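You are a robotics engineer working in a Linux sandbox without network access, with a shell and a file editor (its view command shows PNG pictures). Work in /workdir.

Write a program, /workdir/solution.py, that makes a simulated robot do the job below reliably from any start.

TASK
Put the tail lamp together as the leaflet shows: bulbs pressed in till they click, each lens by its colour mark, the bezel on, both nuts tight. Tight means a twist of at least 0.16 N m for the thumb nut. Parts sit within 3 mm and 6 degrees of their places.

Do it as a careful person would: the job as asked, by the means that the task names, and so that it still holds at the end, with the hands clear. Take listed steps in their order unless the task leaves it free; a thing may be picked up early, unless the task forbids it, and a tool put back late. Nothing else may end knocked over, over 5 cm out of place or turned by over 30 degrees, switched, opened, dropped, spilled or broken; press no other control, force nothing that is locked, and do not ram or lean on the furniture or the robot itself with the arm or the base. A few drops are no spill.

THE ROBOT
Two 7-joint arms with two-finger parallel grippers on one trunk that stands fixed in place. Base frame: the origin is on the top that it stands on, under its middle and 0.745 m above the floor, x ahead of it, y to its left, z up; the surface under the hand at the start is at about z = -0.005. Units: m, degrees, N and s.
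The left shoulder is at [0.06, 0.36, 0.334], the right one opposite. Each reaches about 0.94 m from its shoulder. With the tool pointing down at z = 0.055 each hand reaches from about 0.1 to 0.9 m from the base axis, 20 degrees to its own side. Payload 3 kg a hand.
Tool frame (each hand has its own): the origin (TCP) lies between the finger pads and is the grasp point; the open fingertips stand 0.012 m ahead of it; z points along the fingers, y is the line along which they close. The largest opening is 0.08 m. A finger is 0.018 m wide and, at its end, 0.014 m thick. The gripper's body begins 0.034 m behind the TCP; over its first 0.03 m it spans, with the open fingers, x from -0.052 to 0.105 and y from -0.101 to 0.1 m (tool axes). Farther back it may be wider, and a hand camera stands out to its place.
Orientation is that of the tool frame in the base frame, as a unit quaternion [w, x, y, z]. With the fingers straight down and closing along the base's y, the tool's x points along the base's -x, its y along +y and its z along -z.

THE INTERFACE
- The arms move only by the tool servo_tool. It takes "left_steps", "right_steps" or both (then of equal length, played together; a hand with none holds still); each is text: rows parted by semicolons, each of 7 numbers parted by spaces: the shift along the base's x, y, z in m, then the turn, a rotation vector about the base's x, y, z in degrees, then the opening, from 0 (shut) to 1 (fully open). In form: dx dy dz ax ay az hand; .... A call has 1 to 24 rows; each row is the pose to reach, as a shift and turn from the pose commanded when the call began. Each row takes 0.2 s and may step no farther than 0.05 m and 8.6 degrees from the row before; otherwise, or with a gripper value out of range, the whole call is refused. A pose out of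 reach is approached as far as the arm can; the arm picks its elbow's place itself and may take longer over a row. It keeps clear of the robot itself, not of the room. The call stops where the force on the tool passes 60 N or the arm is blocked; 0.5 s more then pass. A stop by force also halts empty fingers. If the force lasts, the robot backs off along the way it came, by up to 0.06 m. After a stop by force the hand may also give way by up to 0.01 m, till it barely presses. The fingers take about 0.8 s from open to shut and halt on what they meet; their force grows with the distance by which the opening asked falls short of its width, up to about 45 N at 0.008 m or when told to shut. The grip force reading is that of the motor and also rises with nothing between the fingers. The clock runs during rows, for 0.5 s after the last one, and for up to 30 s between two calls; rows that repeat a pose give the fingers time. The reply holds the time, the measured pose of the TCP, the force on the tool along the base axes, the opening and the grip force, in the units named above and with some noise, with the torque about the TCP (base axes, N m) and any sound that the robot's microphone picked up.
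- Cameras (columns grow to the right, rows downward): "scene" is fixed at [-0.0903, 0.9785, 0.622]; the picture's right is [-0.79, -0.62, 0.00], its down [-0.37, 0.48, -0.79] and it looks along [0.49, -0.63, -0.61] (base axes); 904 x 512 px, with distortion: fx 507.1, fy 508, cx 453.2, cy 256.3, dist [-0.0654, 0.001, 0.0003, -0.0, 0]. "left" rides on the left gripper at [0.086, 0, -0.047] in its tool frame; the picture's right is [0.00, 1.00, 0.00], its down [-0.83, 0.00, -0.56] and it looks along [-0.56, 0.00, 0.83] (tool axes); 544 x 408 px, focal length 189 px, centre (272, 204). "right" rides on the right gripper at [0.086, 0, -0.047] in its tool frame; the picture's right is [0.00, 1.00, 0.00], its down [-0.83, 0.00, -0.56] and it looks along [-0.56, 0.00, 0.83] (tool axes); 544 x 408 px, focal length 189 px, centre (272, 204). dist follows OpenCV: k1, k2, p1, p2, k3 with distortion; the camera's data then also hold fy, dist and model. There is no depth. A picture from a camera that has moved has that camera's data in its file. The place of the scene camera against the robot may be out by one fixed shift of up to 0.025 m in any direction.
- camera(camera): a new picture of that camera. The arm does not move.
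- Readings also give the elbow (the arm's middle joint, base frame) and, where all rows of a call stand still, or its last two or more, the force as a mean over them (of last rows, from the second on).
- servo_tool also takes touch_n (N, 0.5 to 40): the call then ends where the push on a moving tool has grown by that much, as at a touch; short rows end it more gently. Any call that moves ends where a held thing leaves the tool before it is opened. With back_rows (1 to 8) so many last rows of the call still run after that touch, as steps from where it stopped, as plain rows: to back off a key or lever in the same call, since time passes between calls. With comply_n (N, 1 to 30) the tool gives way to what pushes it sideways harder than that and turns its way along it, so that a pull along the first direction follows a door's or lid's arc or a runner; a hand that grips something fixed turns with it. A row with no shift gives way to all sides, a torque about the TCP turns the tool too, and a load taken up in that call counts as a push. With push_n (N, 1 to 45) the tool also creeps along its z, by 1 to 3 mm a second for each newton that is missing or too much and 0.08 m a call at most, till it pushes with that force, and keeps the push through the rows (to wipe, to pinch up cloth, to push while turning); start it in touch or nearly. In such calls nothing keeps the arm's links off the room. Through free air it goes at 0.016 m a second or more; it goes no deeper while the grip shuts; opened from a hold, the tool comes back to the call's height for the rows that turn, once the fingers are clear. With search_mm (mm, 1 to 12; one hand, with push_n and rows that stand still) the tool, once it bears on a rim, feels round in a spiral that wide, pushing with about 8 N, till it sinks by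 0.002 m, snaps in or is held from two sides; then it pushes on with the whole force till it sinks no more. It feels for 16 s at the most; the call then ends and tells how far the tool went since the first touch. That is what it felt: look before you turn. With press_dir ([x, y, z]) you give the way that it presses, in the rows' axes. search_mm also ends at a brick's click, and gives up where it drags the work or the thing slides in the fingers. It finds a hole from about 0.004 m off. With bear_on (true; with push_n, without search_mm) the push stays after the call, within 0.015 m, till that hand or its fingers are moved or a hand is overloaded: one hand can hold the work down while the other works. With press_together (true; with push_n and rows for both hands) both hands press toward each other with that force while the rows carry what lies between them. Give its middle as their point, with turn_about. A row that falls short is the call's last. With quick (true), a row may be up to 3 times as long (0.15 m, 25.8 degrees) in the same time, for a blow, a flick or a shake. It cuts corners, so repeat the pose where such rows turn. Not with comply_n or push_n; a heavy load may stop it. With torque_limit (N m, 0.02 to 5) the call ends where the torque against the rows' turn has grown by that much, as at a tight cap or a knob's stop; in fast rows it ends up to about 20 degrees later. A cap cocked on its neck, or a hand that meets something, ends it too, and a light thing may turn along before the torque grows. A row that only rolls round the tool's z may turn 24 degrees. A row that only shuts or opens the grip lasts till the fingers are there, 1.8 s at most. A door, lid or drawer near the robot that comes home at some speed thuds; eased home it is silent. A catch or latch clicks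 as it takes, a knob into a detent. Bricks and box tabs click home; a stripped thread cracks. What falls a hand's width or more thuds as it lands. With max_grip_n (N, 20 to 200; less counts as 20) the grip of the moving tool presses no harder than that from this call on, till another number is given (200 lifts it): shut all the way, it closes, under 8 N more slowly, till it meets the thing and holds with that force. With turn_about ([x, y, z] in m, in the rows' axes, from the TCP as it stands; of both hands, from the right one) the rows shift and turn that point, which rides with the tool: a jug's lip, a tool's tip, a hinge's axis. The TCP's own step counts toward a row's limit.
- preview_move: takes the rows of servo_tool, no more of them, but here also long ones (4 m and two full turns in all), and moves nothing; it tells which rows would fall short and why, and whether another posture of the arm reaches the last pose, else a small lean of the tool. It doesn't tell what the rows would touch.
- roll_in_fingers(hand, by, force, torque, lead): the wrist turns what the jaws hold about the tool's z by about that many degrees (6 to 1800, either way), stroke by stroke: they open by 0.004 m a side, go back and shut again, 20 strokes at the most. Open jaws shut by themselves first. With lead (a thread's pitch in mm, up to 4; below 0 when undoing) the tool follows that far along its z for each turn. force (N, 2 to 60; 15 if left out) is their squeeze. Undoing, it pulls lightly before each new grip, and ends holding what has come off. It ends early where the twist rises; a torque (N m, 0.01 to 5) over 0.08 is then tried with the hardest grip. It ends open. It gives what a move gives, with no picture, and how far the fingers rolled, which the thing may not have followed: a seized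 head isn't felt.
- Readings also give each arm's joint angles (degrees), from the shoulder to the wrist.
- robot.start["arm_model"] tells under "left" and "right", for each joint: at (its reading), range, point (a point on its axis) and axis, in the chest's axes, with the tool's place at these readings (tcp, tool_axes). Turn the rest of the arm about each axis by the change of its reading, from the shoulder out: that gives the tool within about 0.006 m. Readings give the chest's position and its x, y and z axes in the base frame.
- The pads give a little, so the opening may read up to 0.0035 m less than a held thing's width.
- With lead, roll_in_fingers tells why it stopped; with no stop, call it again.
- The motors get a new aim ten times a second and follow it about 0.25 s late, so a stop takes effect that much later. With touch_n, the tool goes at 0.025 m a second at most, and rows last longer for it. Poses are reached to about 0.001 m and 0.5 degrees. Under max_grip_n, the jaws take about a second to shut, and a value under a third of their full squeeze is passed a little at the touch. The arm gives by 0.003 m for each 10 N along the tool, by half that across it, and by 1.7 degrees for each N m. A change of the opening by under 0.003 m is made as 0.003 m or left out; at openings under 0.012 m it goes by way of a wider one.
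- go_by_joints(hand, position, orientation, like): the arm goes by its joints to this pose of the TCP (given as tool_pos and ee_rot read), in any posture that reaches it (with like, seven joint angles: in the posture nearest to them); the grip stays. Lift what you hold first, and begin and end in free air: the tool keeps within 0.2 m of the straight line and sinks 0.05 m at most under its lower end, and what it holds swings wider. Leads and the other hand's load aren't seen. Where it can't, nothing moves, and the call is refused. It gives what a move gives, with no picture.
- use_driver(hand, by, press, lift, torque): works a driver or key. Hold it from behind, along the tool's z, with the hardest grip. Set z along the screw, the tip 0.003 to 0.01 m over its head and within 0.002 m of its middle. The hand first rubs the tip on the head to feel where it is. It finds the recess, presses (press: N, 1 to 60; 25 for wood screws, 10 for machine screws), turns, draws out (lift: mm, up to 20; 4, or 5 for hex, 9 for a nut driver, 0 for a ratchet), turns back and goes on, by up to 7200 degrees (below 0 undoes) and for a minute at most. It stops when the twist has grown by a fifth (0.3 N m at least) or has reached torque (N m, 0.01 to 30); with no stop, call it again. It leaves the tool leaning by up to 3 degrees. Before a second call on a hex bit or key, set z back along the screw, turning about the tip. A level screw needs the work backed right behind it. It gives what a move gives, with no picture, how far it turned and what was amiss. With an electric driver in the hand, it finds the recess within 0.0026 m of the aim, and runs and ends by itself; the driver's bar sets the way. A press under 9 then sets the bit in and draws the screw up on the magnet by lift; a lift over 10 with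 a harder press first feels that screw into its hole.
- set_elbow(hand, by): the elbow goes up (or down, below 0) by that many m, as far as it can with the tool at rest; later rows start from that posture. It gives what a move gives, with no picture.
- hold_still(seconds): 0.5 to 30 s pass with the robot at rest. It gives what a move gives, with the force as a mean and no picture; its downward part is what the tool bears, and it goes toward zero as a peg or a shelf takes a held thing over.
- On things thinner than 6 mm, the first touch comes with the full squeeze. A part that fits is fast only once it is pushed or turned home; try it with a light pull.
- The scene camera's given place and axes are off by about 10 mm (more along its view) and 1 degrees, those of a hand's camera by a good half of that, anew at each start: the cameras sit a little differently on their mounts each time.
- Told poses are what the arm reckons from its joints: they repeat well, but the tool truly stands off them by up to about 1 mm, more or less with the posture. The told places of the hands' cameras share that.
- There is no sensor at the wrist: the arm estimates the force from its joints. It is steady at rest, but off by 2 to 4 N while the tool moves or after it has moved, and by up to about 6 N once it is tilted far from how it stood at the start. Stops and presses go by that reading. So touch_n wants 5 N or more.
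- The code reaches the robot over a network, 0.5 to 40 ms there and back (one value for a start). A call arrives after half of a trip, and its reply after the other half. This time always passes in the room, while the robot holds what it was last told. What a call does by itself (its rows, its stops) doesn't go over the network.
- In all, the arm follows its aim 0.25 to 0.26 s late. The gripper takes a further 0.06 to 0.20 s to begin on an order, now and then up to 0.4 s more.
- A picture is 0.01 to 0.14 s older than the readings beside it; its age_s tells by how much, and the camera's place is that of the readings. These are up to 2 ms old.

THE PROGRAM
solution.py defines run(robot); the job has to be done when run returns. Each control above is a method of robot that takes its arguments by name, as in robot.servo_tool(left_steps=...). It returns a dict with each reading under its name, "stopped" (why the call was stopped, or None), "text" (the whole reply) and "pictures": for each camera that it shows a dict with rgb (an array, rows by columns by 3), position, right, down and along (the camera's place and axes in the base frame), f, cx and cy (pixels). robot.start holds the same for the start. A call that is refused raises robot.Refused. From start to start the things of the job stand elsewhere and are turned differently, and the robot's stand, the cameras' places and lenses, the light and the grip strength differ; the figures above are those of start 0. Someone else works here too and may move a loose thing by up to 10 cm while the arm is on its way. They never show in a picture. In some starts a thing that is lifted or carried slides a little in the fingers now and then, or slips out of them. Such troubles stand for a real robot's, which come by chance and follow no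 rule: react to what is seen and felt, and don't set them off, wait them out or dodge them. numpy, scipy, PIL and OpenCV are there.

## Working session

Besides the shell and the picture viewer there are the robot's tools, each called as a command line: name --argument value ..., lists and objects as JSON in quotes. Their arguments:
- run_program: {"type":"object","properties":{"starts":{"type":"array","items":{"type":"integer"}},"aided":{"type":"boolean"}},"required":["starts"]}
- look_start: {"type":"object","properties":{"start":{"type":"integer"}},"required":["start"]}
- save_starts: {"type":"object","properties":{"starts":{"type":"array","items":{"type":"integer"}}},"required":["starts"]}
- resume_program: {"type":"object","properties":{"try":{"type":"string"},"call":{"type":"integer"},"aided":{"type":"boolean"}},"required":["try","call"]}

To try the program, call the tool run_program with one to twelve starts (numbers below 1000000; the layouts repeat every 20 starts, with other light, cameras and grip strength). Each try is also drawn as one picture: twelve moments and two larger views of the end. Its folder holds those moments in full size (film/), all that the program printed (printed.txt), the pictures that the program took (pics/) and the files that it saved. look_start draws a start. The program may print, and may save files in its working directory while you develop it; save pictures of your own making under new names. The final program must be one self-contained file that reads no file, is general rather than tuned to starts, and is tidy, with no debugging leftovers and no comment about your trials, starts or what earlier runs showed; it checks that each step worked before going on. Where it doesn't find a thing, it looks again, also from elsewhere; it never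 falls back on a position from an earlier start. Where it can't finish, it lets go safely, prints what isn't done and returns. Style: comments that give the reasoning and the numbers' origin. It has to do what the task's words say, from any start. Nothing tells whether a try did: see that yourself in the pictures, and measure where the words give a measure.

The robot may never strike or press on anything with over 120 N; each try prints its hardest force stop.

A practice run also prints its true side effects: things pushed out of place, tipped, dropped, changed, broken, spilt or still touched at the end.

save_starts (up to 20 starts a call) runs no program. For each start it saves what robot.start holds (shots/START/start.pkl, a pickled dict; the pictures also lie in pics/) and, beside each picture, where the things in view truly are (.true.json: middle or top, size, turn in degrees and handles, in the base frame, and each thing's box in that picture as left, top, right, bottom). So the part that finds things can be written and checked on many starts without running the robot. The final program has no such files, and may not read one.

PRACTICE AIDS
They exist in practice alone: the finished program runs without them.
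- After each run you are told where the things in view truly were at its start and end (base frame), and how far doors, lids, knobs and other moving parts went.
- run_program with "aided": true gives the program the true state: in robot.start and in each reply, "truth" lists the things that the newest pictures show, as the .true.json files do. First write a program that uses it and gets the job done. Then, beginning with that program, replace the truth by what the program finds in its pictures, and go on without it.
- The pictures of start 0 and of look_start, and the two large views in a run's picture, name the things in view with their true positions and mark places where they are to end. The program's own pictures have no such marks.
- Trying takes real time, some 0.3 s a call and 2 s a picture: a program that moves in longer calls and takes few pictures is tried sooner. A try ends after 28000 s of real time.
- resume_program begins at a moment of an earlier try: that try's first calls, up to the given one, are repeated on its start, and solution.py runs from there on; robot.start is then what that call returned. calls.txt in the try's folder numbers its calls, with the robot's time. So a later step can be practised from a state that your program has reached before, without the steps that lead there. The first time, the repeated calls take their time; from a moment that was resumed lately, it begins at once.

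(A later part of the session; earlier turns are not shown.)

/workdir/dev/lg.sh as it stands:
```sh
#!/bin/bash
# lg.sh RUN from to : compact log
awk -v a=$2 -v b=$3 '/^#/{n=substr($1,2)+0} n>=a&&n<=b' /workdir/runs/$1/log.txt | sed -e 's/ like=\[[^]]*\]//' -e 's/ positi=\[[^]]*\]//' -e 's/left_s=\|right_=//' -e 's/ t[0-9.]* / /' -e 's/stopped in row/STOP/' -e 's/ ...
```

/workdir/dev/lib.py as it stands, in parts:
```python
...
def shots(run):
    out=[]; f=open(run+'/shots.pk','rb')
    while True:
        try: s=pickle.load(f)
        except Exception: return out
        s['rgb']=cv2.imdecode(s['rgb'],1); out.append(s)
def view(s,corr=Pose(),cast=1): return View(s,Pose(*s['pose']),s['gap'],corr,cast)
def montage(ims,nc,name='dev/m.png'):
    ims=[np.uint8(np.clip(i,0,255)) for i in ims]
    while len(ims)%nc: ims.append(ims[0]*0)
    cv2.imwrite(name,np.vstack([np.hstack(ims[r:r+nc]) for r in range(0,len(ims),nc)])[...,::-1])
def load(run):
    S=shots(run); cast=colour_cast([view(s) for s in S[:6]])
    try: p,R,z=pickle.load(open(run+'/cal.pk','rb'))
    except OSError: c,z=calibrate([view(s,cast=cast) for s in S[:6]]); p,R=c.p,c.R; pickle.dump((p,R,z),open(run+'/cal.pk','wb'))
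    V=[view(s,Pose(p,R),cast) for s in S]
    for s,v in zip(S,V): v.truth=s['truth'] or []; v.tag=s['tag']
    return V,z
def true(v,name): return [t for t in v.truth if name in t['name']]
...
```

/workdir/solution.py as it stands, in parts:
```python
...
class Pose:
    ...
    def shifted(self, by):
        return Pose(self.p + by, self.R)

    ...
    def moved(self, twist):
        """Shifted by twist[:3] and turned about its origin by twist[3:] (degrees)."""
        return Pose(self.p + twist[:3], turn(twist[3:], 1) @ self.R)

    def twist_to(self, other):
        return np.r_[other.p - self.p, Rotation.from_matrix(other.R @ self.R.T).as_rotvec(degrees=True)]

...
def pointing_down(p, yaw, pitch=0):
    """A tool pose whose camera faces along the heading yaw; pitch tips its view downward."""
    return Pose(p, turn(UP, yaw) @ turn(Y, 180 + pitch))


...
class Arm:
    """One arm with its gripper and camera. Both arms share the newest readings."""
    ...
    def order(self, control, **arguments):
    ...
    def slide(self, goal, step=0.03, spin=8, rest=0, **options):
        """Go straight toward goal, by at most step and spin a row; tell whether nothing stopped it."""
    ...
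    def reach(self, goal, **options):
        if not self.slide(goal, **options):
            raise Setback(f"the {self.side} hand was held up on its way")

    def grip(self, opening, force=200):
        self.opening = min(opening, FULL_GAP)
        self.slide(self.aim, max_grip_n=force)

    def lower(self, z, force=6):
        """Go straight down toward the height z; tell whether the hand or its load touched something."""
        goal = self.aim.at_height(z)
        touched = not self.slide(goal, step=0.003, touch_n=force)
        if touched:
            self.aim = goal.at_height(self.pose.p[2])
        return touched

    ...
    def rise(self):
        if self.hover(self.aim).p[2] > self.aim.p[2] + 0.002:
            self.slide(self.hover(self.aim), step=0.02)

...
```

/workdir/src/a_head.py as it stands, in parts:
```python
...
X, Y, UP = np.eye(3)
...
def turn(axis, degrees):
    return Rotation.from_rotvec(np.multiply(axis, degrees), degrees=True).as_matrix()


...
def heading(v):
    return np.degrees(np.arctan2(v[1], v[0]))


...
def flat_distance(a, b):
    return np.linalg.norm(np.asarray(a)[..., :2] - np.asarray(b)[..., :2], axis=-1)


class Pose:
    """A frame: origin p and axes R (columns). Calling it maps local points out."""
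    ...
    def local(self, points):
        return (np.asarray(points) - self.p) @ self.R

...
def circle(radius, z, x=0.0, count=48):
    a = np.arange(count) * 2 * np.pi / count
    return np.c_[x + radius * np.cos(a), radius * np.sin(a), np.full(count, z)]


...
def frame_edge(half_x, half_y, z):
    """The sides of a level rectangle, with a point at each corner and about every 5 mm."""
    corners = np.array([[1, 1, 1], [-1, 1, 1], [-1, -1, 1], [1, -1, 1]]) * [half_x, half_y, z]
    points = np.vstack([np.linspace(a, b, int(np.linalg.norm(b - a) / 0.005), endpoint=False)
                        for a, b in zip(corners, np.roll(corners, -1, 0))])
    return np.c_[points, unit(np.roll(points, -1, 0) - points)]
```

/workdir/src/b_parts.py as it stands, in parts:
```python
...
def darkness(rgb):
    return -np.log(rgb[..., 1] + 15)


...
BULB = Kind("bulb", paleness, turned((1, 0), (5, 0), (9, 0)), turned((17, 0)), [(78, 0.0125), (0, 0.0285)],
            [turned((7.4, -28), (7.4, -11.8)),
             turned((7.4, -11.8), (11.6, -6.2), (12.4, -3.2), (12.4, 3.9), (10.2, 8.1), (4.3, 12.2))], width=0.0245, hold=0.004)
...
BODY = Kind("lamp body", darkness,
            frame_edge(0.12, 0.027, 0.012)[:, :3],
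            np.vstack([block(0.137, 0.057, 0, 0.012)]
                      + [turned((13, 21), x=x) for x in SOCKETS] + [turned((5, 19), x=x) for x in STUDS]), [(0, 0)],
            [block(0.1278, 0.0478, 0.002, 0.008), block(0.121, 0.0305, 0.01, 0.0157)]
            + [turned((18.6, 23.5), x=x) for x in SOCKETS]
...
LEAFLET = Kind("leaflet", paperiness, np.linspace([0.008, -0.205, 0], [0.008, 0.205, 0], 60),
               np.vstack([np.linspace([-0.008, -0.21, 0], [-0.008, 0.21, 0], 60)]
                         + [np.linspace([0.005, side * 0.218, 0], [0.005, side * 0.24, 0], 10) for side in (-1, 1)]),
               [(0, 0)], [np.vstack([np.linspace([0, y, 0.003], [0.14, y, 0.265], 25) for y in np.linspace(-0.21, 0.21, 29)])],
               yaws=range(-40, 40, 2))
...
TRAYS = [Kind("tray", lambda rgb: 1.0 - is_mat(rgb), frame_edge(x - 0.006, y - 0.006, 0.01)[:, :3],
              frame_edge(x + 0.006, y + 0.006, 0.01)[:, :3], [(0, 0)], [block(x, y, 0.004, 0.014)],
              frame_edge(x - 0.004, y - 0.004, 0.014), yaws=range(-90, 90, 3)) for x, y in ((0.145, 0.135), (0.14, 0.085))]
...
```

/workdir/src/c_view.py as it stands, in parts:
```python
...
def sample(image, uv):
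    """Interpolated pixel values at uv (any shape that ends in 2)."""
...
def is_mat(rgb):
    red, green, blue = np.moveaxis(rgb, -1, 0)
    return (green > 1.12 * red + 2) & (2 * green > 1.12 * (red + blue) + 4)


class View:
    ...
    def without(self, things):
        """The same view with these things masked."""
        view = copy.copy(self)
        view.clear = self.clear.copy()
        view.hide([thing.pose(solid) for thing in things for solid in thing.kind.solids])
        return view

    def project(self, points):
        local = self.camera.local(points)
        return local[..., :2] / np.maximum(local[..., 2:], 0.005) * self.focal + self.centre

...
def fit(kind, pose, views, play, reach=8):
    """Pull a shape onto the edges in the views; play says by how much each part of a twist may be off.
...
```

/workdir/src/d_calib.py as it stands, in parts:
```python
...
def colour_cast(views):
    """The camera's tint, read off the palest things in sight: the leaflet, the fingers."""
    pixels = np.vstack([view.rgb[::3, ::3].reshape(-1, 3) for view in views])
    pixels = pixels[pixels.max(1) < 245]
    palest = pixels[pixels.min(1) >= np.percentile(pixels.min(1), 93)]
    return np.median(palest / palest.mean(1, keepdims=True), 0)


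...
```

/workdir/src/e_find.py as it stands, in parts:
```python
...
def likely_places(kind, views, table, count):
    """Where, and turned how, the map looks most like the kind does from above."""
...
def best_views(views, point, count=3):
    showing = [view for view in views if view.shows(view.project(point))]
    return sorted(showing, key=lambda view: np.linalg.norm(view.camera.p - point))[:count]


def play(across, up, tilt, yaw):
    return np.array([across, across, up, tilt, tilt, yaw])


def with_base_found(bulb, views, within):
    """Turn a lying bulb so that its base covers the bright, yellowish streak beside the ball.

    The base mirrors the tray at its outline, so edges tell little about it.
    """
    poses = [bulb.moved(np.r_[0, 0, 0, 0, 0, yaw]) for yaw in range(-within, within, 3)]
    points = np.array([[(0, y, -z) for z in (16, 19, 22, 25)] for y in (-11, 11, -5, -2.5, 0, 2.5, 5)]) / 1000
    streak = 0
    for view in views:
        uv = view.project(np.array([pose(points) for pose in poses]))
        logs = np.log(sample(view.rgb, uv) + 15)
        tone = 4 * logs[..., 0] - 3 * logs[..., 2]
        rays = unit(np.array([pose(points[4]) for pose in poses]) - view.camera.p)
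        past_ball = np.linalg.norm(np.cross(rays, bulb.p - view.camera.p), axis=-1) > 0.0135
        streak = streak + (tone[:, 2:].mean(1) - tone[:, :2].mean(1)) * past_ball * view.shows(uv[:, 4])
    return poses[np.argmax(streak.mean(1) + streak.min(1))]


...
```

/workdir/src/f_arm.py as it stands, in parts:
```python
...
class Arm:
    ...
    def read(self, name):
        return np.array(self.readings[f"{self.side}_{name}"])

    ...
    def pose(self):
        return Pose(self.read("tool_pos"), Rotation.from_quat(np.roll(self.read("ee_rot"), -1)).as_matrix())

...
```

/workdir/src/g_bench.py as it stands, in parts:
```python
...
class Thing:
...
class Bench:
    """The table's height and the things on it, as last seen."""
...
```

View /workdir/dev/m.png

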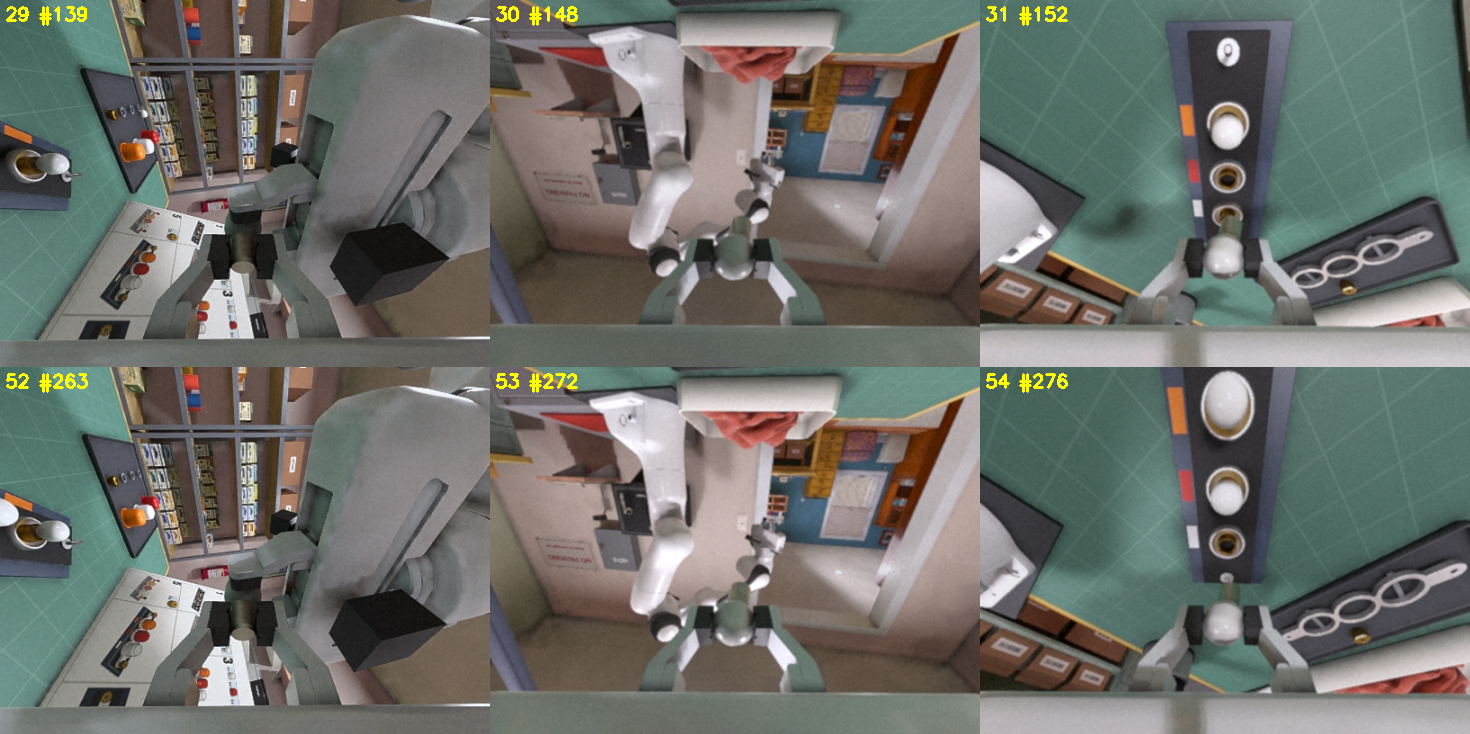

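```bash
cd /workdir && grep "sight ring" runs/017_start5/log.txt | cut -c1-200 | head -3; sed -n '66,80p' runs/017_start5/log.txt | grep -v "^#5[0-7]" | cut -c1-200; cat > dev/t.py <<'E'
exec(open('dev/lib.py').read())
import io,contextlib
for r in sorted(glob.glob('runs/014_start*'))+['runs/017_start5']:
    V,z=load(r)
    with contextlib.redirect_stdout(io.StringIO()): b=Bench(z,V[:6])
    pickle.dump([(t.kind.name,t.pose.p,t.pose.R) for t in [b.leaflet,*b.trays,Thing(BODY,b.body),*b.rings,*b.loose]],open(r+'/bench.pk','wb'))
    T=b.trays[0].pose
    print(r[-3:],round(heading(T.R[:,0])),sorted([(T.local(x.pose.p)[:2]*1e3).round().astype(int).tolist() for x in b.rings]),'bulbs',[(round(x.tilt),(T.local(x.pose.p)[:2]*1e3).round().astype(int).tolist()) for x in b.loose if x.kind is BULB])
E
python3 dev/t.py
```

```text
  sight ring [(0.68, [0.3786, 0.5778, 0.0097], 0), (0.59, [0.3844, 0.6421, 0.0097], 0)]
  sight ring [(0.76, [0.3721, 0.5131, 0.0097], 0), (0.72, [0.3784, 0.5777, 0.0097], 0), (0.58, [0.3844, 0.6421, 0.0097], 0)]
  sight ring [(0.77, [0.3725, 0.5131, 0.0097], 0), (0.77, [0.3788, 0.5778, 0.0097], 0), (0.59, [0.3847, 0.6423, 0.0097], 0)]
  follow 0.94 [-1.1 -1.4 -0. ]
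  grasp 2.1 3.8 False [  0.354  33.57  -26.79 ]
#59 shot 12
  follow 0.87 [-0.3 -0.  -0. ]
    truth pearl bulb [0.366, 0.553, 0.01] err [-0.3 -1.2  0.6] tilt 78 78.0 yaw -51.0 157.9
#60 t85.6 servo l left_s=1x[-0.0003 -0 0 -0 -0 0 0.51] -> [0.3547 0.5559 0.0454] F[0.7 0.4 1.2] Tz-0.2 g0.0405/0.0 q[-45 12 7 162 -15 6 -16]  
#61 t88.2 servo l left_s=10x[0 0 -0.029 0 0 0 0.51] touch_=6 -> [0.3546 0.556 0.0216] F[-0.1 -1.1 1.6] Tz-0.18 g0.0405/0.0 q[-40 18 2 161 -18 2 -14] stopped in row 10 (left hand): the force on the too
SETBACK the fingers met something beside the bulb
100 4 [[-53, -37], [-53, 28], [-53, 93]] bulbs [(78, [-8, 27]), (78, [-119, -9]), (78, [-81, 104])]
101 6 [[-53, -37], [-53, 28], [-53, 93]] bulbs [(78, [-93, 37]), (78, [-117, -24]), (78, [-23, 92])]
102 -90 [[-1032, 189], [-967, 196], [-903, 203]] bulbs [(78, [-922, 189]), (78, [-952, 247]), (78, [-1050, 207])]
103 7 [[-53, -33], [-53, 32], [-53, 97]] bulbs [(78, [-75, -56]), (78, [-104, 37]), (78, [-115, 100])]
104 2 [[-57, -33], [-57, 32], [-57, 97]] bulbs [(78, [-78, 74]), (78, [-106, 17]), (78, [-37, 46])]
105 -5 [[-57, 28], [-57, 93]] bulbs [(0, [-57, -37]), (78, [-74, 4]), (78, [-37, 108])]
106 -4 [[-56, -33], [-56, 32], [-56, 97]] bulbs [(78, [-109, 76]), (78, [-22, 48]), (78, [-103, 6])]
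107 -6 [[-57, -33], [-57, 32], [-57, 97]] bulbs [(78, [-84, 86]), (78, [-114, -43]), (78, [-26, 51])]
108 3 [[-57, -37], [-57, 28], [-57, 93]] bulbs [(78, [-88, 80]), (78, [-18, 27]), (78, [-104, -22])]
109 8 [[-53, -31], [-53, 99]] bulbs [(78, [-17, -28]), (0, [-54, 34]), (78, [-53, 73])]
rt5 -5 [[-56, 33], [-56, 97]] bulbs [(78, [-73, 10]), (0, [-56, -32]), (78, [-36, 112])]
```

```bash
cd /workdir && cat > dev/t.py <<'E'
exec(open('dev/lib.py').read())
import io,contextlib
for r in sorted(glob.glob('runs/014_start*')):
    V,z=load(r); V=V[:6]
    tr={tuple(t['centre']):t for v in V for t in v.truth if 'tray' in t['name'] or 'leaflet' in t['name']}
    print(r[-3:],[(t['name'][:4],t['centre'][:2],t['yaw']) for t in tr.values()])
    for kind in [LEAFLET]+TRAYS:
        out=[]
        for place,yaw,sc in likely_places(kind,V,z,3):
            p0=Pose([*place,z],turn(UP,yaw)); near=best_views(V,p0.p)
            p,s=fit(kind,p0,near,play(.004,.001,.3,2))
            out.append((round(float(sc),2),round(float(s),2),p.p[:2].round(3).tolist(),round(heading(p.R[:,0]))))
            if kind is LEAFLET and len(out)==1: L=Thing(kind,p)
        if kind is LEAFLET: V=[v.without([L]) for v in V]
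        print('    ',kind.name[:4],out)
E
python3 dev/t.py
```

```text
100 [('blac', [0.286, 0.632], -86.0), ('tail', [0.557, 0.289], -89.0), ('blac', [0.394, -0.049], -87.0)]
     leaf [(0.99, 0.86, [0.463, 0.286], 1), (0.72, 0.24, [0.429, -0.369], -2), (0.72, 0.54, [0.464, 0.217], 1)]
     tray [(0.83, 0.6, [0.284, 0.634], 4), (0.51, 0.42, [0.398, -0.096], 3), (0.46, 0.34, [0.393, -0.004], 3)]
     tray [(0.8, 0.52, [0.397, -0.046], 3), (0.66, 0.35, [0.225, 0.623], -86), (0.63, 0.32, [0.349, 0.638], -86)]
101 [('blac', [0.291, 0.636], -83.0), ('pick', [0.202, 0.641], -83.0), ('tail', [0.575, 0.305], -81.0), ('blac', [0.379, -0.046], -82.0)]
     leaf [(0.88, 0.86, [0.481, 0.289], 9), (0.68, 0.39, [0.477, -0.373], 0), (0.66, 0.25, [0.204, -0.307], 5)]
     tray [(0.96, 0.61, [0.289, 0.638], 6), (0.52, 0.42, [0.392, -0.092], 7), (0.44, 0.36, [0.38, 0.005], 7)]
     tray [(0.9, 0.59, [0.381, -0.044], 7), (0.65, 0.4, [0.236, 0.626], -84), (0.65, 0.42, [0.35, 0.644], -84)]
102 [('blac', [0.285, 0.546], -84.0), ('tail', [0.571, 0.201], -84.0), ('blac', [0.332, -0.081], -86.0)]
     leaf [(0.96, 0.89, [0.476, 0.189], 6), (0.72, 0.51, [0.482, -0.417], 0), (0.61, 0.39, [0.486, -0.326], -2)]
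     tray [(0.5, 0.47, [0.032, -0.397], -89), (0.41, 0.48, [0.352, -0.341], 7), (0.39, 0.5, [0.406, -0.345], -84)]
     tray [(0.55, 0.56, [0.333, -0.081], 4), (0.51, 0.3, [0.082, -0.391], -89), (0.5, 0.45, [0.027, -0.336], 0)]
103 [('blac', [0.29, 0.556], -83.0), ('tail', [0.582, 0.24], -83.0), ('blac', [0.439, -0.108], -86.0)]
     leaf [(0.95, 0.94, [0.486, 0.228], 7), (0.61, 0.6, [0.499, 0.121], 7), (0.51, 0.44, [0.514, 0.02], 8)]
     tray [(0.89, 0.52, [0.287, 0.553], 7), (0.49, 0.5, [0.441, -0.156], 4), (0.48, 0.35, [0.433, -0.06], 5)]
     tray [(0.92, 0.56, [0.437, -0.106], 4), (0.64, 0.38, [0.346, 0.56], -83), (0.57, 0.39, [0.233, 0.546], -83)]
104 [('blac', [0.342, 0.493], -88.0), ('tail', [0.603, 0.068], -90.0), ('blac', [0.336, -0.185], -89.0)]
     leaf [(0.91, 0.87, [0.508, 0.067], 0), (0.46, 0.61, [0.63, 0.069], 0), (0.45, 0.11, [0.638, 0.115], -4)]
     tray [(0.93, 0.53, [0.342, 0.492], 2), (0.51, 0.57, [0.332, -0.232], 1), (0.48, 0.28, [0.331, -0.129], 1)]
     tray [(0.97, 0.61, [0.339, -0.181], 1), (0.63, 0.33, [0.405, 0.494], -89), (0.63, 0.34, [0.283, 0.491], -89)]
105 [('blac', [0.429, 0.543], -96.0), ('tail', [0.637, 0.154], -94.0), ('blac', [0.342, -0.116], -92.0)]
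     leaf [(0.99, 0.88, [0.543, 0.162], -4), (0.41, 0.26, [0.6, 0.2], -22), (0.4, 0.27, [0.179, -0.406], 2)]
     tray [(0.96, 0.57, [0.432, 0.546], -5), (0.5, 0.49, [0.338, -0.163], -2), (0.48, 0.31, [0.341, -0.063], -3)]
     tray [(0.96, 0.62, [0.346, -0.112], -2), (0.64, 0.32, [0.491, 0.535], 84), (0.64, 0.45, [0.372, 0.547], 85)]
106 [('blac', [0.33, 0.438], -94.0), ('tail', [0.61, 0.1], -88.0), ('blac', [0.325, -0.198], -108.0)]
     leaf [(0.97, 0.86, [0.515, 0.096], 2), (0.5, 0.27, [0.638, 0.101], 6), (0.44, 0.24, [0.659, 0.177], -2)]
     tray [(0.92, 0.54, [0.331, 0.437], -4), (0.46, 0.43, [0.307, -0.242], -19), (0.46, 0.48, [0.021, -0.386], 0)]
     tray [(0.98, 0.65, [0.329, -0.196], -18), (0.62, 0.34, [0.387, 0.436], 86), (0.6, 0.38, [0.269, 0.44], 86)]
107 [('blac', [0.418, 0.445], -96.0), ('tail', [0.616, 0.037], -101.0), ('blac', [0.306, -0.223], -94.0)]
     leaf [(0.8, 0.92, [0.523, 0.055], -11), (0.53, 0.29, [0.642, 0.047], -11), (0.49, 0.18, [0.654, 0.086], -13)]
     tray [(0.9, 0.64, [0.421, 0.442], -6), (0.49, 0.45, [0.311, -0.269], -5), (0.43, 0.21, [0.307, -0.175], -5)]
     tray [(0.82, 0.54, [0.309, -0.221], -3), (0.68, 0.28, [0.48, 0.441], 85), (0.67, 0.42, [0.361, 0.449], 84)]
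108 [('blac', [0.31, 0.628], -87.0), ('tail', [0.579, 0.293], -87.0), ('blac', [0.343, -0.053], -84.0)]
     leaf [(0.99, 0.86, [0.484, 0.288], 3), (0.74, 0.3, [0.434, -0.366], -2), (0.71, 0.48, [0.155, -0.394], 0)]
     tray [(0.97, 0.56, [0.312, 0.631], 3), (0.52, 0.38, [0.345, -0.102], 6), (0.51, 0.27, [0.334, -0.006], 6)]
     tray [(0.94, 0.56, [0.345, -0.054], 6), (0.65, 0.37, [0.252, 0.623], -87), (0.63, 0.35, [0.367, 0.634], -87)]
109 [('blac', [0.263, 0.626], -82.0), ('pick', [0.188, 0.616], -83.0), ('tail', [0.577, 0.242], -80.0), ('blac', [0.329, -0.062], -79.0)]
     leaf [(0.99, 0.89, [0.483, 0.225], 10), (0.69, 0.39, [0.48, -0.364], 0), (0.6, 0.23, [0.483, -0.306], -3)]
     tray [(0.74, 0.6, [0.26, 0.628], 8), (0.48, 0.45, [0.336, -0.11], 11), (0.47, 0.33, [0.033, -0.404], -90)]
     tray [(0.98, 0.57, [0.332, -0.06], 11), (0.53, 0.4, [0.273, 0.574], 8), (0.48, 0.46, [0.32, 0.636], -82)]
```

```bash
cd /workdir && cat > dev/t.py <<'E'
exec(open('dev/lib.py').read())
ims=[]
for r in sorted(glob.glob('runs/014_start*')):
    V,z=load(r); V=V[:6]; S=shots(r)
    tr=[t for v in V for t in v.truth if 'tray' in t['name'] and t['centre'][1]>.3][0]; c=np.array(tr['centre'])
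    out=[]
    for v in V[:3]:
        a=np.median(sample(v.rgb,v.project(c+circle(.03,0)+[.03,0,0])),0); out.append(a.round().astype(int).tolist())
    m=np.median(sample(V[2].rgb,V[2].project(circle(.02,z)+[.25,.36,0])),0)
    print(r[-3:],'cast',colour_cast([view(s) for s in S[:6]]),'tray',out,'mat',m.round())
    if r[-1] in '29': ims+=[V[0].rgb,V[1].rgb,V[1].rgb*(.3+.7*is_mat(V[1].rgb))[...,None]]
montage([cv2.resize(i,None,fx=.8,fy=.8) for i in ims],3)
E
python3 dev/t.py
```

```text
100 cast [0.986 0.984 1.029] tray [[107, 106, 112], [91, 88, 90], [123, 113, 93]] mat [51. 49. 51.]
101 cast [0.986 0.969 1.045] tray [[105, 105, 112], [74, 73, 78], [110, 104, 80]] mat [38. 37. 38.]
102 cast [1.003 1.004 0.992] tray [[145, 144, 136], [116, 116, 117], [122, 120, 119]] mat [ 97. 127. 122.]
103 cast [1.06  0.957 0.987] tray [[141, 139, 148], [90, 89, 94], [100, 99, 106]] mat [109. 146. 129.]
104 cast [1.013 0.983 1.005] tray [[105, 105, 109], [95, 95, 99], [86, 86, 90]] mat [56. 57. 60.]
105 cast [0.985 1.015 1.004] tray [[122, 123, 132], [109, 112, 120], [96, 98, 106]] mat [ 89. 118. 104.]
106 cast [0.968 1.02  1.015] tray [[85, 85, 89], [84, 86, 90], [71, 73, 76]] mat [60. 57. 53.]
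107 cast [1.052 0.987 0.963] tray [[101, 100, 103], [92, 91, 94], [83, 83, 86]] mat [35. 43. 35.]
108 cast [0.963 0.982 1.053] tray [[114, 117, 128], [77, 79, 88], [119, 106, 100]] mat [71. 80. 83.]
109 cast [1.01  0.992 0.999] tray [[120, 120, 126], [87, 88, 93], [118, 112, 83]] mat [ 81. 118. 100.]
```

View /workdir/dev/m.png

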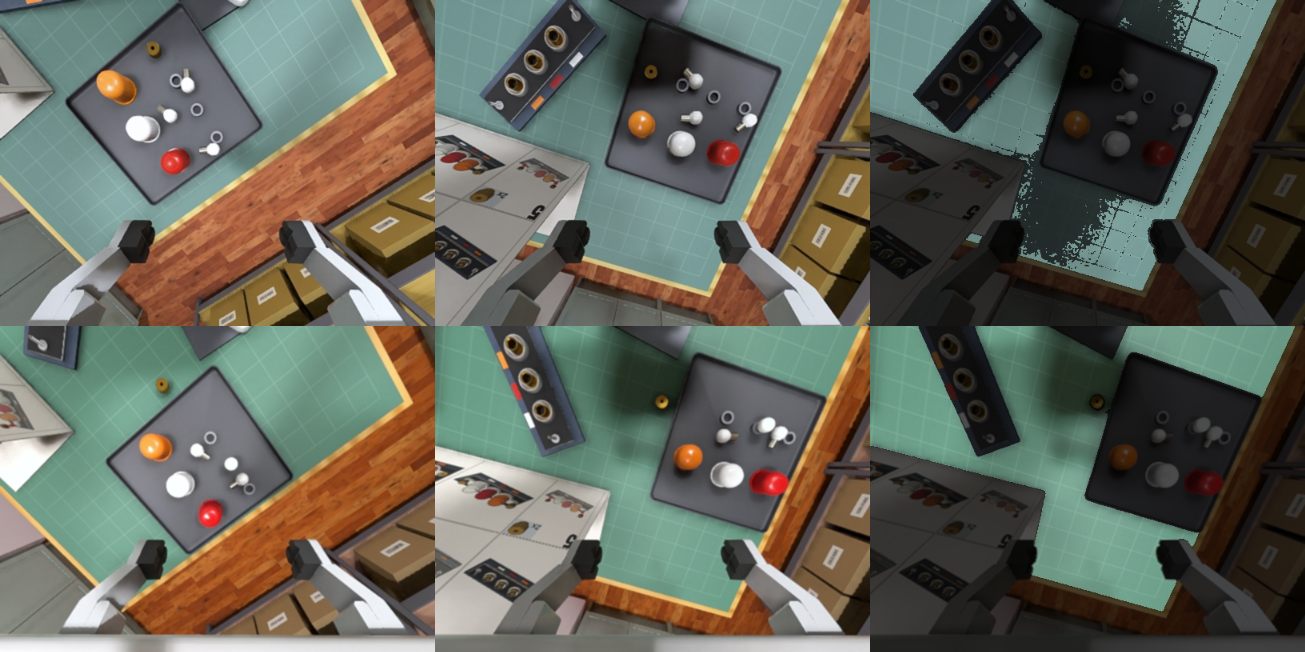

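```bash
cd /workdir && ls shots | tr '\n' ' '; cat > dev/t.py <<'E'
exec(open('dev/lib.py').read())
rows=[]
for d in sorted(glob.glob('shots/*/start.pkl')):
    s=pickle.load(open(d,'rb'))
    for c in('left','right'):
        rgb=cv2.blur(np.float32(s['pictures'][c]['rgb']),(5,5))
        class V: pass
        v=V(); v.rgb=rgb; rgb=rgb/colour_cast([v]); r,g,b=np.moveaxis(rgb,-1,0)
        m=(g>1.12*r+2)&(g>.9*b)
        rows.append([*np.percentile((g/r)[m],[5,50,95]),*np.percentile((g/b)[m],[5,50,95]),m.mean()])
rows=np.array(rows); print(len(rows)); print(np.percentile(rows,[0,5,50,95,100],axis=0))
E
python3 dev/t.py
```

```text
0 1 10 11 12 13 14 15 16 17 18 19 2 3 4 5 6 7 8 9 40
[[1.211 1.25  1.277 1.018 1.034 1.045 0.14 ]
 [1.212 1.263 1.293 1.027 1.046 1.075 0.152]
 [1.282 1.392 1.443 1.083 1.128 1.159 0.223]
 [1.347 1.468 1.52  1.199 1.266 1.312 0.31 ]
 [1.418 1.482 1.547 1.214 1.273 1.317 0.334]]/workdir/dev/t.py:10: RuntimeWarning: divide by zero encountered in divide
  rows.append([*np.percentile((g/r)[m],[5,50,95]),*np.percentile((g/b)[m],[5,50,95]),m.mean()])
```

```bash
cd /workdir && cat dev/build.sh && cat > dev/x.py <<'E'

def run(robot):
    a = Arm(robot, "left", dict(robot.start)); a.opening = a.gap
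    def tz(n=4, s=1.5):
        return [float(a.order("hold_still", seconds=s)["left_torque"][2]) for _ in range(n)]
    if a.gap < 0.025:
        a.opening = 0
        print('stop', tz())
        for deg in (2, 3, 5):
            a.slide(a.aim.moved(np.r_[0, 0, 0, 0, 0, -deg]), spin=1); print('turned', deg, tz(), a.aim.twist_to(a.pose).round(4)[5], a.sounds)
        a.grip(0.03); print('open', tz(), a.aim.twist_to(a.pose).round(4)[5])
        a.grip(0); print('shut', tz())
        a.slide(a.aim.moved(np.r_[0, 0, 0, 0, 0, -4]), spin=1); print('turned', tz(), a.sounds)
        a.grip(0.03); print('open', tz(), tz(4, 0.5))
    else:
        z = a.aim.p[2]
        a.slide(a.aim.shifted(0.04 * UP)); a.slide(pointing_down([0.2895, 0.1185, z + 0.04], heading(a.aim.R[:, 1]) - 90)); a.grip(0)
        print(a.lower(z), a.pose.p, a.sounds)
        for f in (12, 20, 30, 42):
            r = a.slide(a.aim, rest=7, push_n=f); print(f, a.pose.p, a.read('wrist_force'), a.gap, a.sounds)
            if a.sounds: break
        a.rise()
E
cat src/[a-f]*.py dev/x.py > solution.py
```

```text
#!/bin/bash
# dev build: sources + hooks
cd /workdir; cat src/*.py dev/hook.py $@ > solution.py; python -m pyflakes solution.py 2>/dev/null; python -c "import ast;ast.parse(open('solution.py').read())"
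```

resume_program --try "runs/017_start5" --call 285 --aided true

```text
start 5: the program ran to its end; ended at 460 s after 9 calls; force stops 0; side effects: none; picture: runs/018_start5/film.png
truly, at the start (base frame, m): lamp body middle [0.328, 0.159, 0.014], turned -135.0 degrees; orange lens middle [0.461, 0.455, 0.023], turned -96.0 degrees; red lens middle [0.477, 0.624, 0.023], turned -96.0 degrees; white lens middle [0.479, 0.538, 0.023], turned -96.0 degrees; chrome bezel middle [0.343, -0.086, 0.01], turned -2.0 degrees; pearl bulb middle [0.399, 0.661, 0.01], turned 160.0 degrees; pearl bulb middle [0.366, 0.555, 0.01], turned -10.0 degrees; pearl bulb middle [0.371, 0.514, 0.02], turned -96.0 degrees; thumb nut middle [0.365, 0.451, 0.008], turned -96.0 degrees; thumb nut middle [0.321, -0.16, 0.008], turned -92.0 degrees; tail lamp leaflet middle [0.637, 0.154, 0.128], turned -94.0 degrees; black parts tray middle [0.429, 0.543, 0.002], turned -96.0 degrees; black parts tray middle [0.342, -0.116, 0.002], turned -92.0 degrees
truly, at the end (base frame, m): lamp body middle [0.328, 0.159, 0.014], turned -135.0 degrees; orange lens middle [0.46, 0.462, 0.023], turned -95.0 degrees; red lens middle [0.476, 0.631, 0.023], turned -95.0 degrees; white lens middle [0.478, 0.545, 0.023], turned -96.0 degrees; chrome bezel middle [0.343, -0.086, 0.01], turned -2.0 degrees; pearl bulb middle [0.289, 0.119, 0.032], turned -145.0 degrees; pearl bulb middle [0.328, 0.159, 0.032], turned -146.0 degrees; pearl bulb middle [0.367, 0.199, 0.032], turned 171.0 degrees; thumb nut middle [0.364, 0.457, 0.008], turned -96.0 degrees; thumb nut middle [0.321, -0.16, 0.008], turned -92.0 degrees; black parts tray middle [0.342, -0.116, 0.002], turned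 -92.0 degrees; tail lamp leaflet middle [0.637, 0.154, 0.128], turned -94.0 degrees; red t-shirt middle [0.31, -0.363, 0.024], its own corners (two of the hem, then the upper outer ends) [[0.331, -0.376, 0.001], [0.303, -0.359, 0.052], [0.211, -0.352, 0.0], [0.406, -0.369, 0.0]], the middle of its top edge [0.227, -0.268, 0.003], 23% lying open; shallow basket middle [0.313, -0.35, 0.02], turned -6.0 degrees
True [0.2865 0.1218 0.066 ] 
12 [0.2867 0.1212 0.0658] [-0.5  1.9 12.1] 0.0 
20 [0.2868 0.121  0.0657] [-1.2  2.7 18.5] 0.0 
30 [0.2875 0.1207 0.0654] [-2.   3.7 29.6] 0.0 
42 [0.2873 0.1206 0.0647] [-4.3  7.3 40.6] 0.0 snap
```

resume_program --try "runs/017_start5" --call 554 --aided true

```text
start 5: the program ran to its end; ended at 890 s after 43 calls; force stops 0; side effects: none; picture: runs/019_start5/film.png
truly, at the start (base frame, m): lamp body middle [0.328, 0.159, 0.014], turned -135.0 degrees; orange lens middle [0.461, 0.455, 0.023], turned -96.0 degrees; red lens middle [0.477, 0.624, 0.023], turned -96.0 degrees; white lens middle [0.479, 0.538, 0.023], turned -96.0 degrees; chrome bezel middle [0.343, -0.086, 0.01], turned -2.0 degrees; pearl bulb middle [0.399, 0.661, 0.01], turned 160.0 degrees; pearl bulb middle [0.366, 0.555, 0.01], turned -10.0 degrees; pearl bulb middle [0.371, 0.514, 0.02], turned -96.0 degrees; thumb nut middle [0.365, 0.451, 0.008], turned -96.0 degrees; thumb nut middle [0.321, -0.16, 0.008], turned -92.0 degrees; tail lamp leaflet middle [0.637, 0.154, 0.128], turned -94.0 degrees; black parts tray middle [0.429, 0.543, 0.002], turned -96.0 degrees; black parts tray middle [0.342, -0.116, 0.002], turned -92.0 degrees
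truly, at the end (base frame, m): lamp body middle [0.328, 0.16, 0.014], turned -134.0 degrees; orange lens middle [0.367, 0.2, 0.035], turned 160.0 degrees; red lens middle [0.544, 0.645, 0.023], turned -96.0 degrees; white lens middle [0.289, 0.119, 0.035], turned 150.0 degrees; chrome bezel middle [0.328, 0.159, 0.018], turned 46.0 degrees; pearl bulb middle [0.289, 0.12, 0.033], turned -146.0 degrees; pearl bulb middle [0.328, 0.16, 0.032], turned -146.0 degrees; pearl bulb middle [0.368, 0.2, 0.032], turned 171.0 degrees; thumb nut middle [0.364, 0.457, 0.008], turned -96.0 degrees; tail lamp leaflet middle [0.637, 0.154, 0.128], turned -94.0 degrees; black parts tray middle [0.427, 0.551, 0.002], turned -95.0 degrees; black parts tray middle [0.342, -0.116, 0.002], turned -92.0 degrees; red t-shirt middle [0.31, -0.363, 0.024], its own corners (two of the hem, then the upper outer ends) [[0.331, -0.376, 0.001], [0.303, -0.359, 0.052], [0.211, -0.352, 0.0], [0.406, -0.369, 0.0]], the middle of its top edge [0.227, -0.268, 0.003], 23% lying open; shallow basket middle [0.313, -0.35, 0.02], turned -6.0 degrees
stop [-0.28, -0.26, -0.22, -0.19]
turned 2 [-0.03, -0.06, -0.04, -0.03] 0.2122 
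turned 3 [0.0, -0.01, -0.03, 0.03] 0.1346 
turned 5 [-0.12, -0.09, -0.11, -0.12] 0.0278 
open [-0.2, -0.2, -0.21, -0.2] 0.0278
shut [-0.13, -0.16, -0.1, -0.1]
turned [-0.1, -0.12, -0.15, -0.15] 
open [-0.14, -0.16, -0.17, -0.15] [-0.17, -0.18, -0.17, -0.16]
```

```bash
cd /workdir && for n in 44 158 283; do bash dev/lg.sh 017_start5 $n $((n+4)) 150 | grep "^#"; echo; done; bash dev/lg.sh 017_start5 455 462 250 | grep "^#"; cat runs/018_start5/calls.txt | tail -9 | cut -c1-200
```

```text
#44 l 9x[0 0 -0.024 0 0 0 0] touch_=6 -> [0.368 0.1981 0.0458] F[0.9 -0.6 0.5] Tz-0.05 g0.0235/31.7 q[37 12 -5 163 21 7 -123] STOP 9 changed  
#45 l 8x[0 0 0 0 0 0 0] push_n=20 -> [0.3673 0.198 0.0443] F[-6.3 -0.4 21.5] Tz-0.06 g0.0235/32.0 q[37 12 -4 163 21 6 -123]  heard: snap
#46 l 1x[0 0 0 0 0 0 0.42] max_gr=200 -> [0.3672 0.198 0.0442] F[1.1 -0.4 0.6] Tz-0.13 g0.0334/0.0 q[37 12 -4 163 21 6 -123]  
#47 l 4x[0 0 0.0707 0 0 0 0.42] -> [0.3682 0.1991 0.1095] F[-0.6 -0.4 0.4] Tz-0.12 g0.0334/0.1 q[41 -4 -14 166 1 19 -108]  

#158 l 8x[0 0 0 0 0 0 0] push_n=20 -> [0.3304 0.1577 0.043] F[-0.4 -1.8 20.5] Tz-0.12 g0.0242/32.3 q[45 12 -7 158 2 23 -99]  
#159 l 8x[0 0 0 0 0 0 0] push_n=30 -> [0.329 0.1582 0.0418] F[-5.6 -1.7 30.7] Tz-0.05 g0.0244/32.8 q[45 12 -7 158 2 22 -98]  heard: snap
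#160 l 1x[0 0 0 0 0 0 0.43] max_gr=200 -> [0.3287 0.1583 0.0417] F[0.7 -0.5 0.8] Tz-0.15 g0.0345/0.1 q[45 12 -7 158 1 22 -98]  
#161 l 4x[0 0 0.0732 0 0 0 0.43] -> [0.3274 0.1607 0.1044] F[0.2 0.7 0.0] Tz-0.08 g0.0345/0.0 q[44 -1 -8 160 -2 35 -96]  

#283 l 8x[0 0 0 0 0 0 0] push_n=30 -> [0.291 0.1168 0.0427] F[0.0 1.1 30.1] Tz-0.06 g0.0235/31.4 q[51 11 -3 160 6 19 -93]  
#284 l 8x[0 0 0 0 0 0 0] push_n=42 -> [0.2908 0.117 0.0422] F[-1.4 2.2 45.6] Tz-0.04 g0.0238/32.3 q[51 11 -3 160 6 19 -93]  
#285 l 1x[0 0 0 0 0 0 0.42] max_gr=200 -> [0.291 0.117 0.0437] F[0.7 0.4 1.7] Tz-0.07 g0.0337/0.1 q[50 11 -3 160 5 19 -93]  
#286 l 4x[0 0 0.0728 0 0 0 0.42] -> [0.2874 0.1215 0.1005] F[0.9 0.3 1.2] Tz-0.22 g0.0337/0.0 q[50 -2 -4 162 2 31 -90]  

#455 l 8x[0 0 -0.022 0 0 0 0] touch_=6 -> [0.4038 0.2344 0.0498] F[2.2 1.5 2.6] Tz-0.07 g0.0224/31.4 q[32 12 -8 160 13 8 -124] STOP 4 changed  
#456 l 8x[0 0 0 0 0 0 0] push_n=10 -> [0.404 0.2343 0.0498] F[-0.5 2.2 12.9] Tz-0.08 g0.0224/31.5 q[32 12 -8 160 13 8 -124]  
#457 l 8x[0 0 0 0 0 0 0] push_n=10 search=4 -> [0.4036 0.237 0.0444] F[2.5 0.0 2.3] Tz-0.06 g0.0224/31.1 q[29 13 -6 160 15 6 -126] STOP 8 (left hand): it sank and bears again, or is the left tool went since the first touch: [-0.0003, 0.0027, -0.0054]
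#458 l 4x[0 0 -0.0003 0.24 0.35 -47.93 0] torque=0.25 -> [0.4038 0.2367 0.0443] F[2.4 -0.2 2.2] Tz-0.13 g0.0224/32.2 q[16 13 3 160 -2 6 -161]  
#459 l 1x[0 0 0 0 0 0 0.38] max_gr=200 -> [0.4037 0.2367 0.0442] F[1.8 0.0 2.2] Tz-0.11 g0.0304/0.2 q[16 13 3 160 -2 6 -161]  
#460 l 5x[0 0 0 0 0 96 0.38] -> [0.4036 0.2369 0.0435] F[1.2 0.0 1.8] Tz-0.13 g0.0304/0.1 q[39 14 -13 160 26 7 -85]  
#461 l 1x[0 0 0 0 0 0 0] max_gr=200 -> [0.4033 0.2369 0.0446] F[0.4 -0.4 4.3] Tz-0.09 g0.0227/32.0 q[39 14 -13 160 26 7 -86]  
#462 l 8x[0 0 -0.0003 0 0 -96 0] torque=0.25 -> [0.4036 0.2367 0.0443] F[1.2 1.3 4.7] Tz-0.09 g0.0224/31.9 q[18 13 1 160 -1 7 -162]  
286 447.0 s servo_tool
287 448.0 s servo_tool
288 449.1 s servo_tool
289 450.1 s servo_tool
290 452.3 s servo_tool
291 454.4 s servo_tool
292 456.5 s servo_tool
293 458.7 s servo_tool
294 459.8 s servo_tool
```

```bash
cd /workdir && cat > dev/x.py <<'E'

def run(robot):
    a = Arm(robot, "left", dict(robot.start)); a.opening = 0
    def nut():
        r = robot.camera(camera='left')
        return [(t['name'][:4], t['centre'], t['yaw']) for t in r['truth'] if ('nut' in t['name'] and t['centre'][2] > .02) or 'body' in t['name']]
    home = a.aim
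    print(nut())
    for lim in (0.2, 0.25, 0.3, 0.35, 0.4, 0.5, 0.6, 0.8):
        ok = a.slide(home.moved(np.r_[0, 0, 0, 0, 0, -60]), spin=4, torque_limit=lim)
        print(lim, 'stopped' if not ok else 'through', home.twist_to(a.pose)[5].round(1), nut(), a.sounds)
        a.grip(0.031); a.reach(home); a.grip(0)
E
cat src/[a-f]*.py dev/x.py > solution.py
```

```text
(no output)
```

resume_program --try "runs/017_start5" --call 554 --aided true

```text
start 5: the program ran to its end; ended at 860 s after 41 calls; force stops 0; side effects: lamp nut1 is still touched; picture: runs/020_start5/film.png
truly, at the start (base frame, m): lamp body middle [0.328, 0.159, 0.014], turned -135.0 degrees; orange lens middle [0.461, 0.455, 0.023], turned -96.0 degrees; red lens middle [0.477, 0.624, 0.023], turned -96.0 degrees; white lens middle [0.479, 0.538, 0.023], turned -96.0 degrees; chrome bezel middle [0.343, -0.086, 0.01], turned -2.0 degrees; pearl bulb middle [0.399, 0.661, 0.01], turned 160.0 degrees; pearl bulb middle [0.366, 0.555, 0.01], turned -10.0 degrees; pearl bulb middle [0.371, 0.514, 0.02], turned -96.0 degrees; thumb nut middle [0.365, 0.451, 0.008], turned -96.0 degrees; thumb nut middle [0.321, -0.16, 0.008], turned -92.0 degrees; tail lamp leaflet middle [0.637, 0.154, 0.128], turned -94.0 degrees; black parts tray middle [0.429, 0.543, 0.002], turned -96.0 degrees; black parts tray middle [0.342, -0.116, 0.002], turned -92.0 degrees
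truly, at the end (base frame, m): lamp body middle [0.328, 0.16, 0.014], turned -134.0 degrees; orange lens middle [0.367, 0.2, 0.035], turned 160.0 degrees; red lens middle [0.544, 0.645, 0.023], turned -96.0 degrees; white lens middle [0.289, 0.119, 0.035], turned 150.0 degrees; chrome bezel middle [0.328, 0.159, 0.018], turned 46.0 degrees; pearl bulb middle [0.328, 0.16, 0.032], turned -145.0 degrees; thumb nut middle [0.364, 0.457, 0.008], turned -96.0 degrees; thumb nut middle [0.404, 0.237, 0.031], turned -131.0 degrees; tail lamp leaflet middle [0.637, 0.154, 0.128], turned -94.0 degrees; black parts tray middle [0.427, 0.551, 0.002], turned -95.0 degrees; black parts tray middle [0.342, -0.116, 0.002], turned -92.0 degrees; red t-shirt middle [0.31, -0.363, 0.024], its own corners (two of the hem, then the upper outer ends) [[0.331, -0.376, 0.001], [0.303, -0.359, 0.052], [0.211, -0.352, 0.0], [0.406, -0.369, 0.0]], the middle of its top edge [0.227, -0.268, 0.003], 23% lying open; shallow basket middle [0.313, -0.35, 0.02], turned -6.0 degrees
[('lamp', [0.328, 0.16, 0.014], -134.0), ('thum', [0.404, 0.237, 0.031], -129.0)]
0.2 stopped -1.2 [('lamp', [0.328, 0.16, 0.014], -134.0), ('thum', [0.404, 0.237, 0.031], -129.0)] 
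0.25 stopped -1.2 [('lamp', [0.328, 0.16, 0.014], -134.0), ('thum', [0.404, 0.237, 0.031], -129.0)] 
0.3 stopped -2.2 [('lamp', [0.328, 0.16, 0.014], -134.0), ('thum', [0.404, 0.237, 0.031], -129.0)] 
0.35 stopped -2.1 [('lamp', [0.328, 0.16, 0.014], -134.0), ('thum', [0.404, 0.237, 0.031], -129.0)] 
0.4 stopped -5.1 [('lamp', [0.328, 0.16, 0.014], -134.0), ('thum', [0.404, 0.237, 0.031], -130.0)] 
0.5 through -59.7 [('lamp', [0.328, 0.16, 0.014], -134.0), ('thum', [0.404, 0.237, 0.031], -130.0)] 
0.6 through -60.1 [('lamp', [0.328, 0.16, 0.014], -134.0), ('thum', [0.404, 0.237, 0.031], -131.0)] 
0.8 through -60.0 [('lamp', [0.328, 0.16, 0.014], -134.0), ('thum', [0.404, 0.237, 0.031], -131.0)]
```

```bash
cd /workdir && python3 - <<'E'
import re
def sub(f,a,b):
    s=open(f).read(); assert s.count(a)==1,(f,a,s.count(a)); open(f,'w').write(s.replace(a,b))
sub('src/c_view.py','(2 * green > 1.12 * (red + blue) + 4)','(green > 0.93 * blue)')
sub('src/e_find.py','for yaw in range(-within, within, 3)]','for yaw in sorted(range(-within, within, 3), key=abs)]')
E
cat > dev/sub.py <<'E'
def sub(f,a,b):
    import glob
    f=glob.glob(f'/workdir/src/{f}_*.py')[0] if len(f)==1 else f
    s=open(f).read(); assert s.count(a)==1,(f,a,s.count(a)); open(f,'w').write(s.replace(a,b))
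E
cat > dev/t.py <<'E'
exec(open('dev/lib.py').read())
def blueness(rgb): return np.clip(4*np.log((rgb[...,2]+10)/(rgb[...,1]+10)),-1,1)
inside=np.vstack([np.linspace([-.122,y,.008],[.122,y,.008],50) for y in(-.043,-.038,.038,.043)])
A=replace(BODY,likeness=blueness,inside=inside,outside=frame_edge(.137,.057,.008)[:,:3])
B=replace(BODY,likeness=lambda c:blueness(c)+.7*darkness(c),inside=inside,outside=frame_edge(.137,.057,.008)[:,:3])
for r,i in [(r,0) for r in sorted(glob.glob('runs/014_start*'))]+[('runs/017_start5',92)]:
    V,z=load(r); V=V[i:i+6]; c=[t for v in V for t in true(v,'lamp body')][0]['centre']
    L=likely_places(LEAFLET,V,z,1)[0]; V=[v.without([Thing(LEAFLET,Pose([*L[0],z],turn(UP,L[1])))]) for v in V]
    print(r[-3:],*[[(round(float(s),2),round(1e3*flat_distance(p,c))) for p,y,s in likely_places(k,V,z,3)] for k in(BODY,A,B)])
E
python3 dev/t.py
```

```text
100 [(0.71, 1), (0.45, 698), (0.44, 31)] [(0.58, 1), (0.43, 83), (0.38, 481)] [(0.8, 1), (0.56, 68), (0.56, 410)]
101 [(0.67, 1), (0.46, 37), (0.44, 63)] [(0.8, 3), (0.6, 74), (0.46, 346)] [(0.91, 3), (0.74, 72), (0.63, 318)]
102 [(0.66, 1), (0.41, 688), (0.41, 653)] [(0.53, 2), (0.41, 86), (0.4, 469)] [(0.67, 2), (0.55, 372), (0.55, 88)]
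103 [(0.73, 0), (0.44, 32), (0.44, 35)] [(0.73, 2), (0.56, 47), (0.54, 75)] [(0.89, 2), (0.67, 67), (0.63, 320)]
104 [(0.65, 1), (0.39, 473), (0.37, 336)] [(0.84, 1), (0.4, 362), (0.4, 379)] [(0.93, 1), (0.6, 354), (0.6, 70)]
105 [(0.7, 1), (0.46, 438), (0.46, 422)] [(0.74, 1), (0.54, 73), (0.39, 429)] [(0.9, 1), (0.65, 449), (0.6, 70)]
106 [(0.64, 1), (0.4, 331), (0.39, 310)] [(0.94, 1), (0.6, 74), (0.43, 272)] [(1.06, 1), (0.62, 74), (0.61, 316)]
107 [(0.54, 1), (0.47, 372), (0.46, 391)] [(0.71, 1), (0.54, 73), (0.39, 372)] [(0.73, 1), (0.57, 403), (0.53, 71)]
108 [(0.71, 0), (0.47, 63), (0.45, 36)] [(0.89, 2), (0.67, 77), (0.5, 334)] [(1.04, 2), (0.84, 71), (0.7, 69)]
109 [(0.69, 1), (0.39, 62), (0.35, 428)] [(0.82, 2), (0.57, 74), (0.55, 493)] [(0.99, 1), (0.78, 495), (0.78, 495)]
rt5 [(0.35, 426), (0.35, 445), (0.34, 564)] [(0.62, 1), (0.51, 74), (0.42, 497)] [(0.74, 1), (0.63, 445), (0.61, 498)]
```

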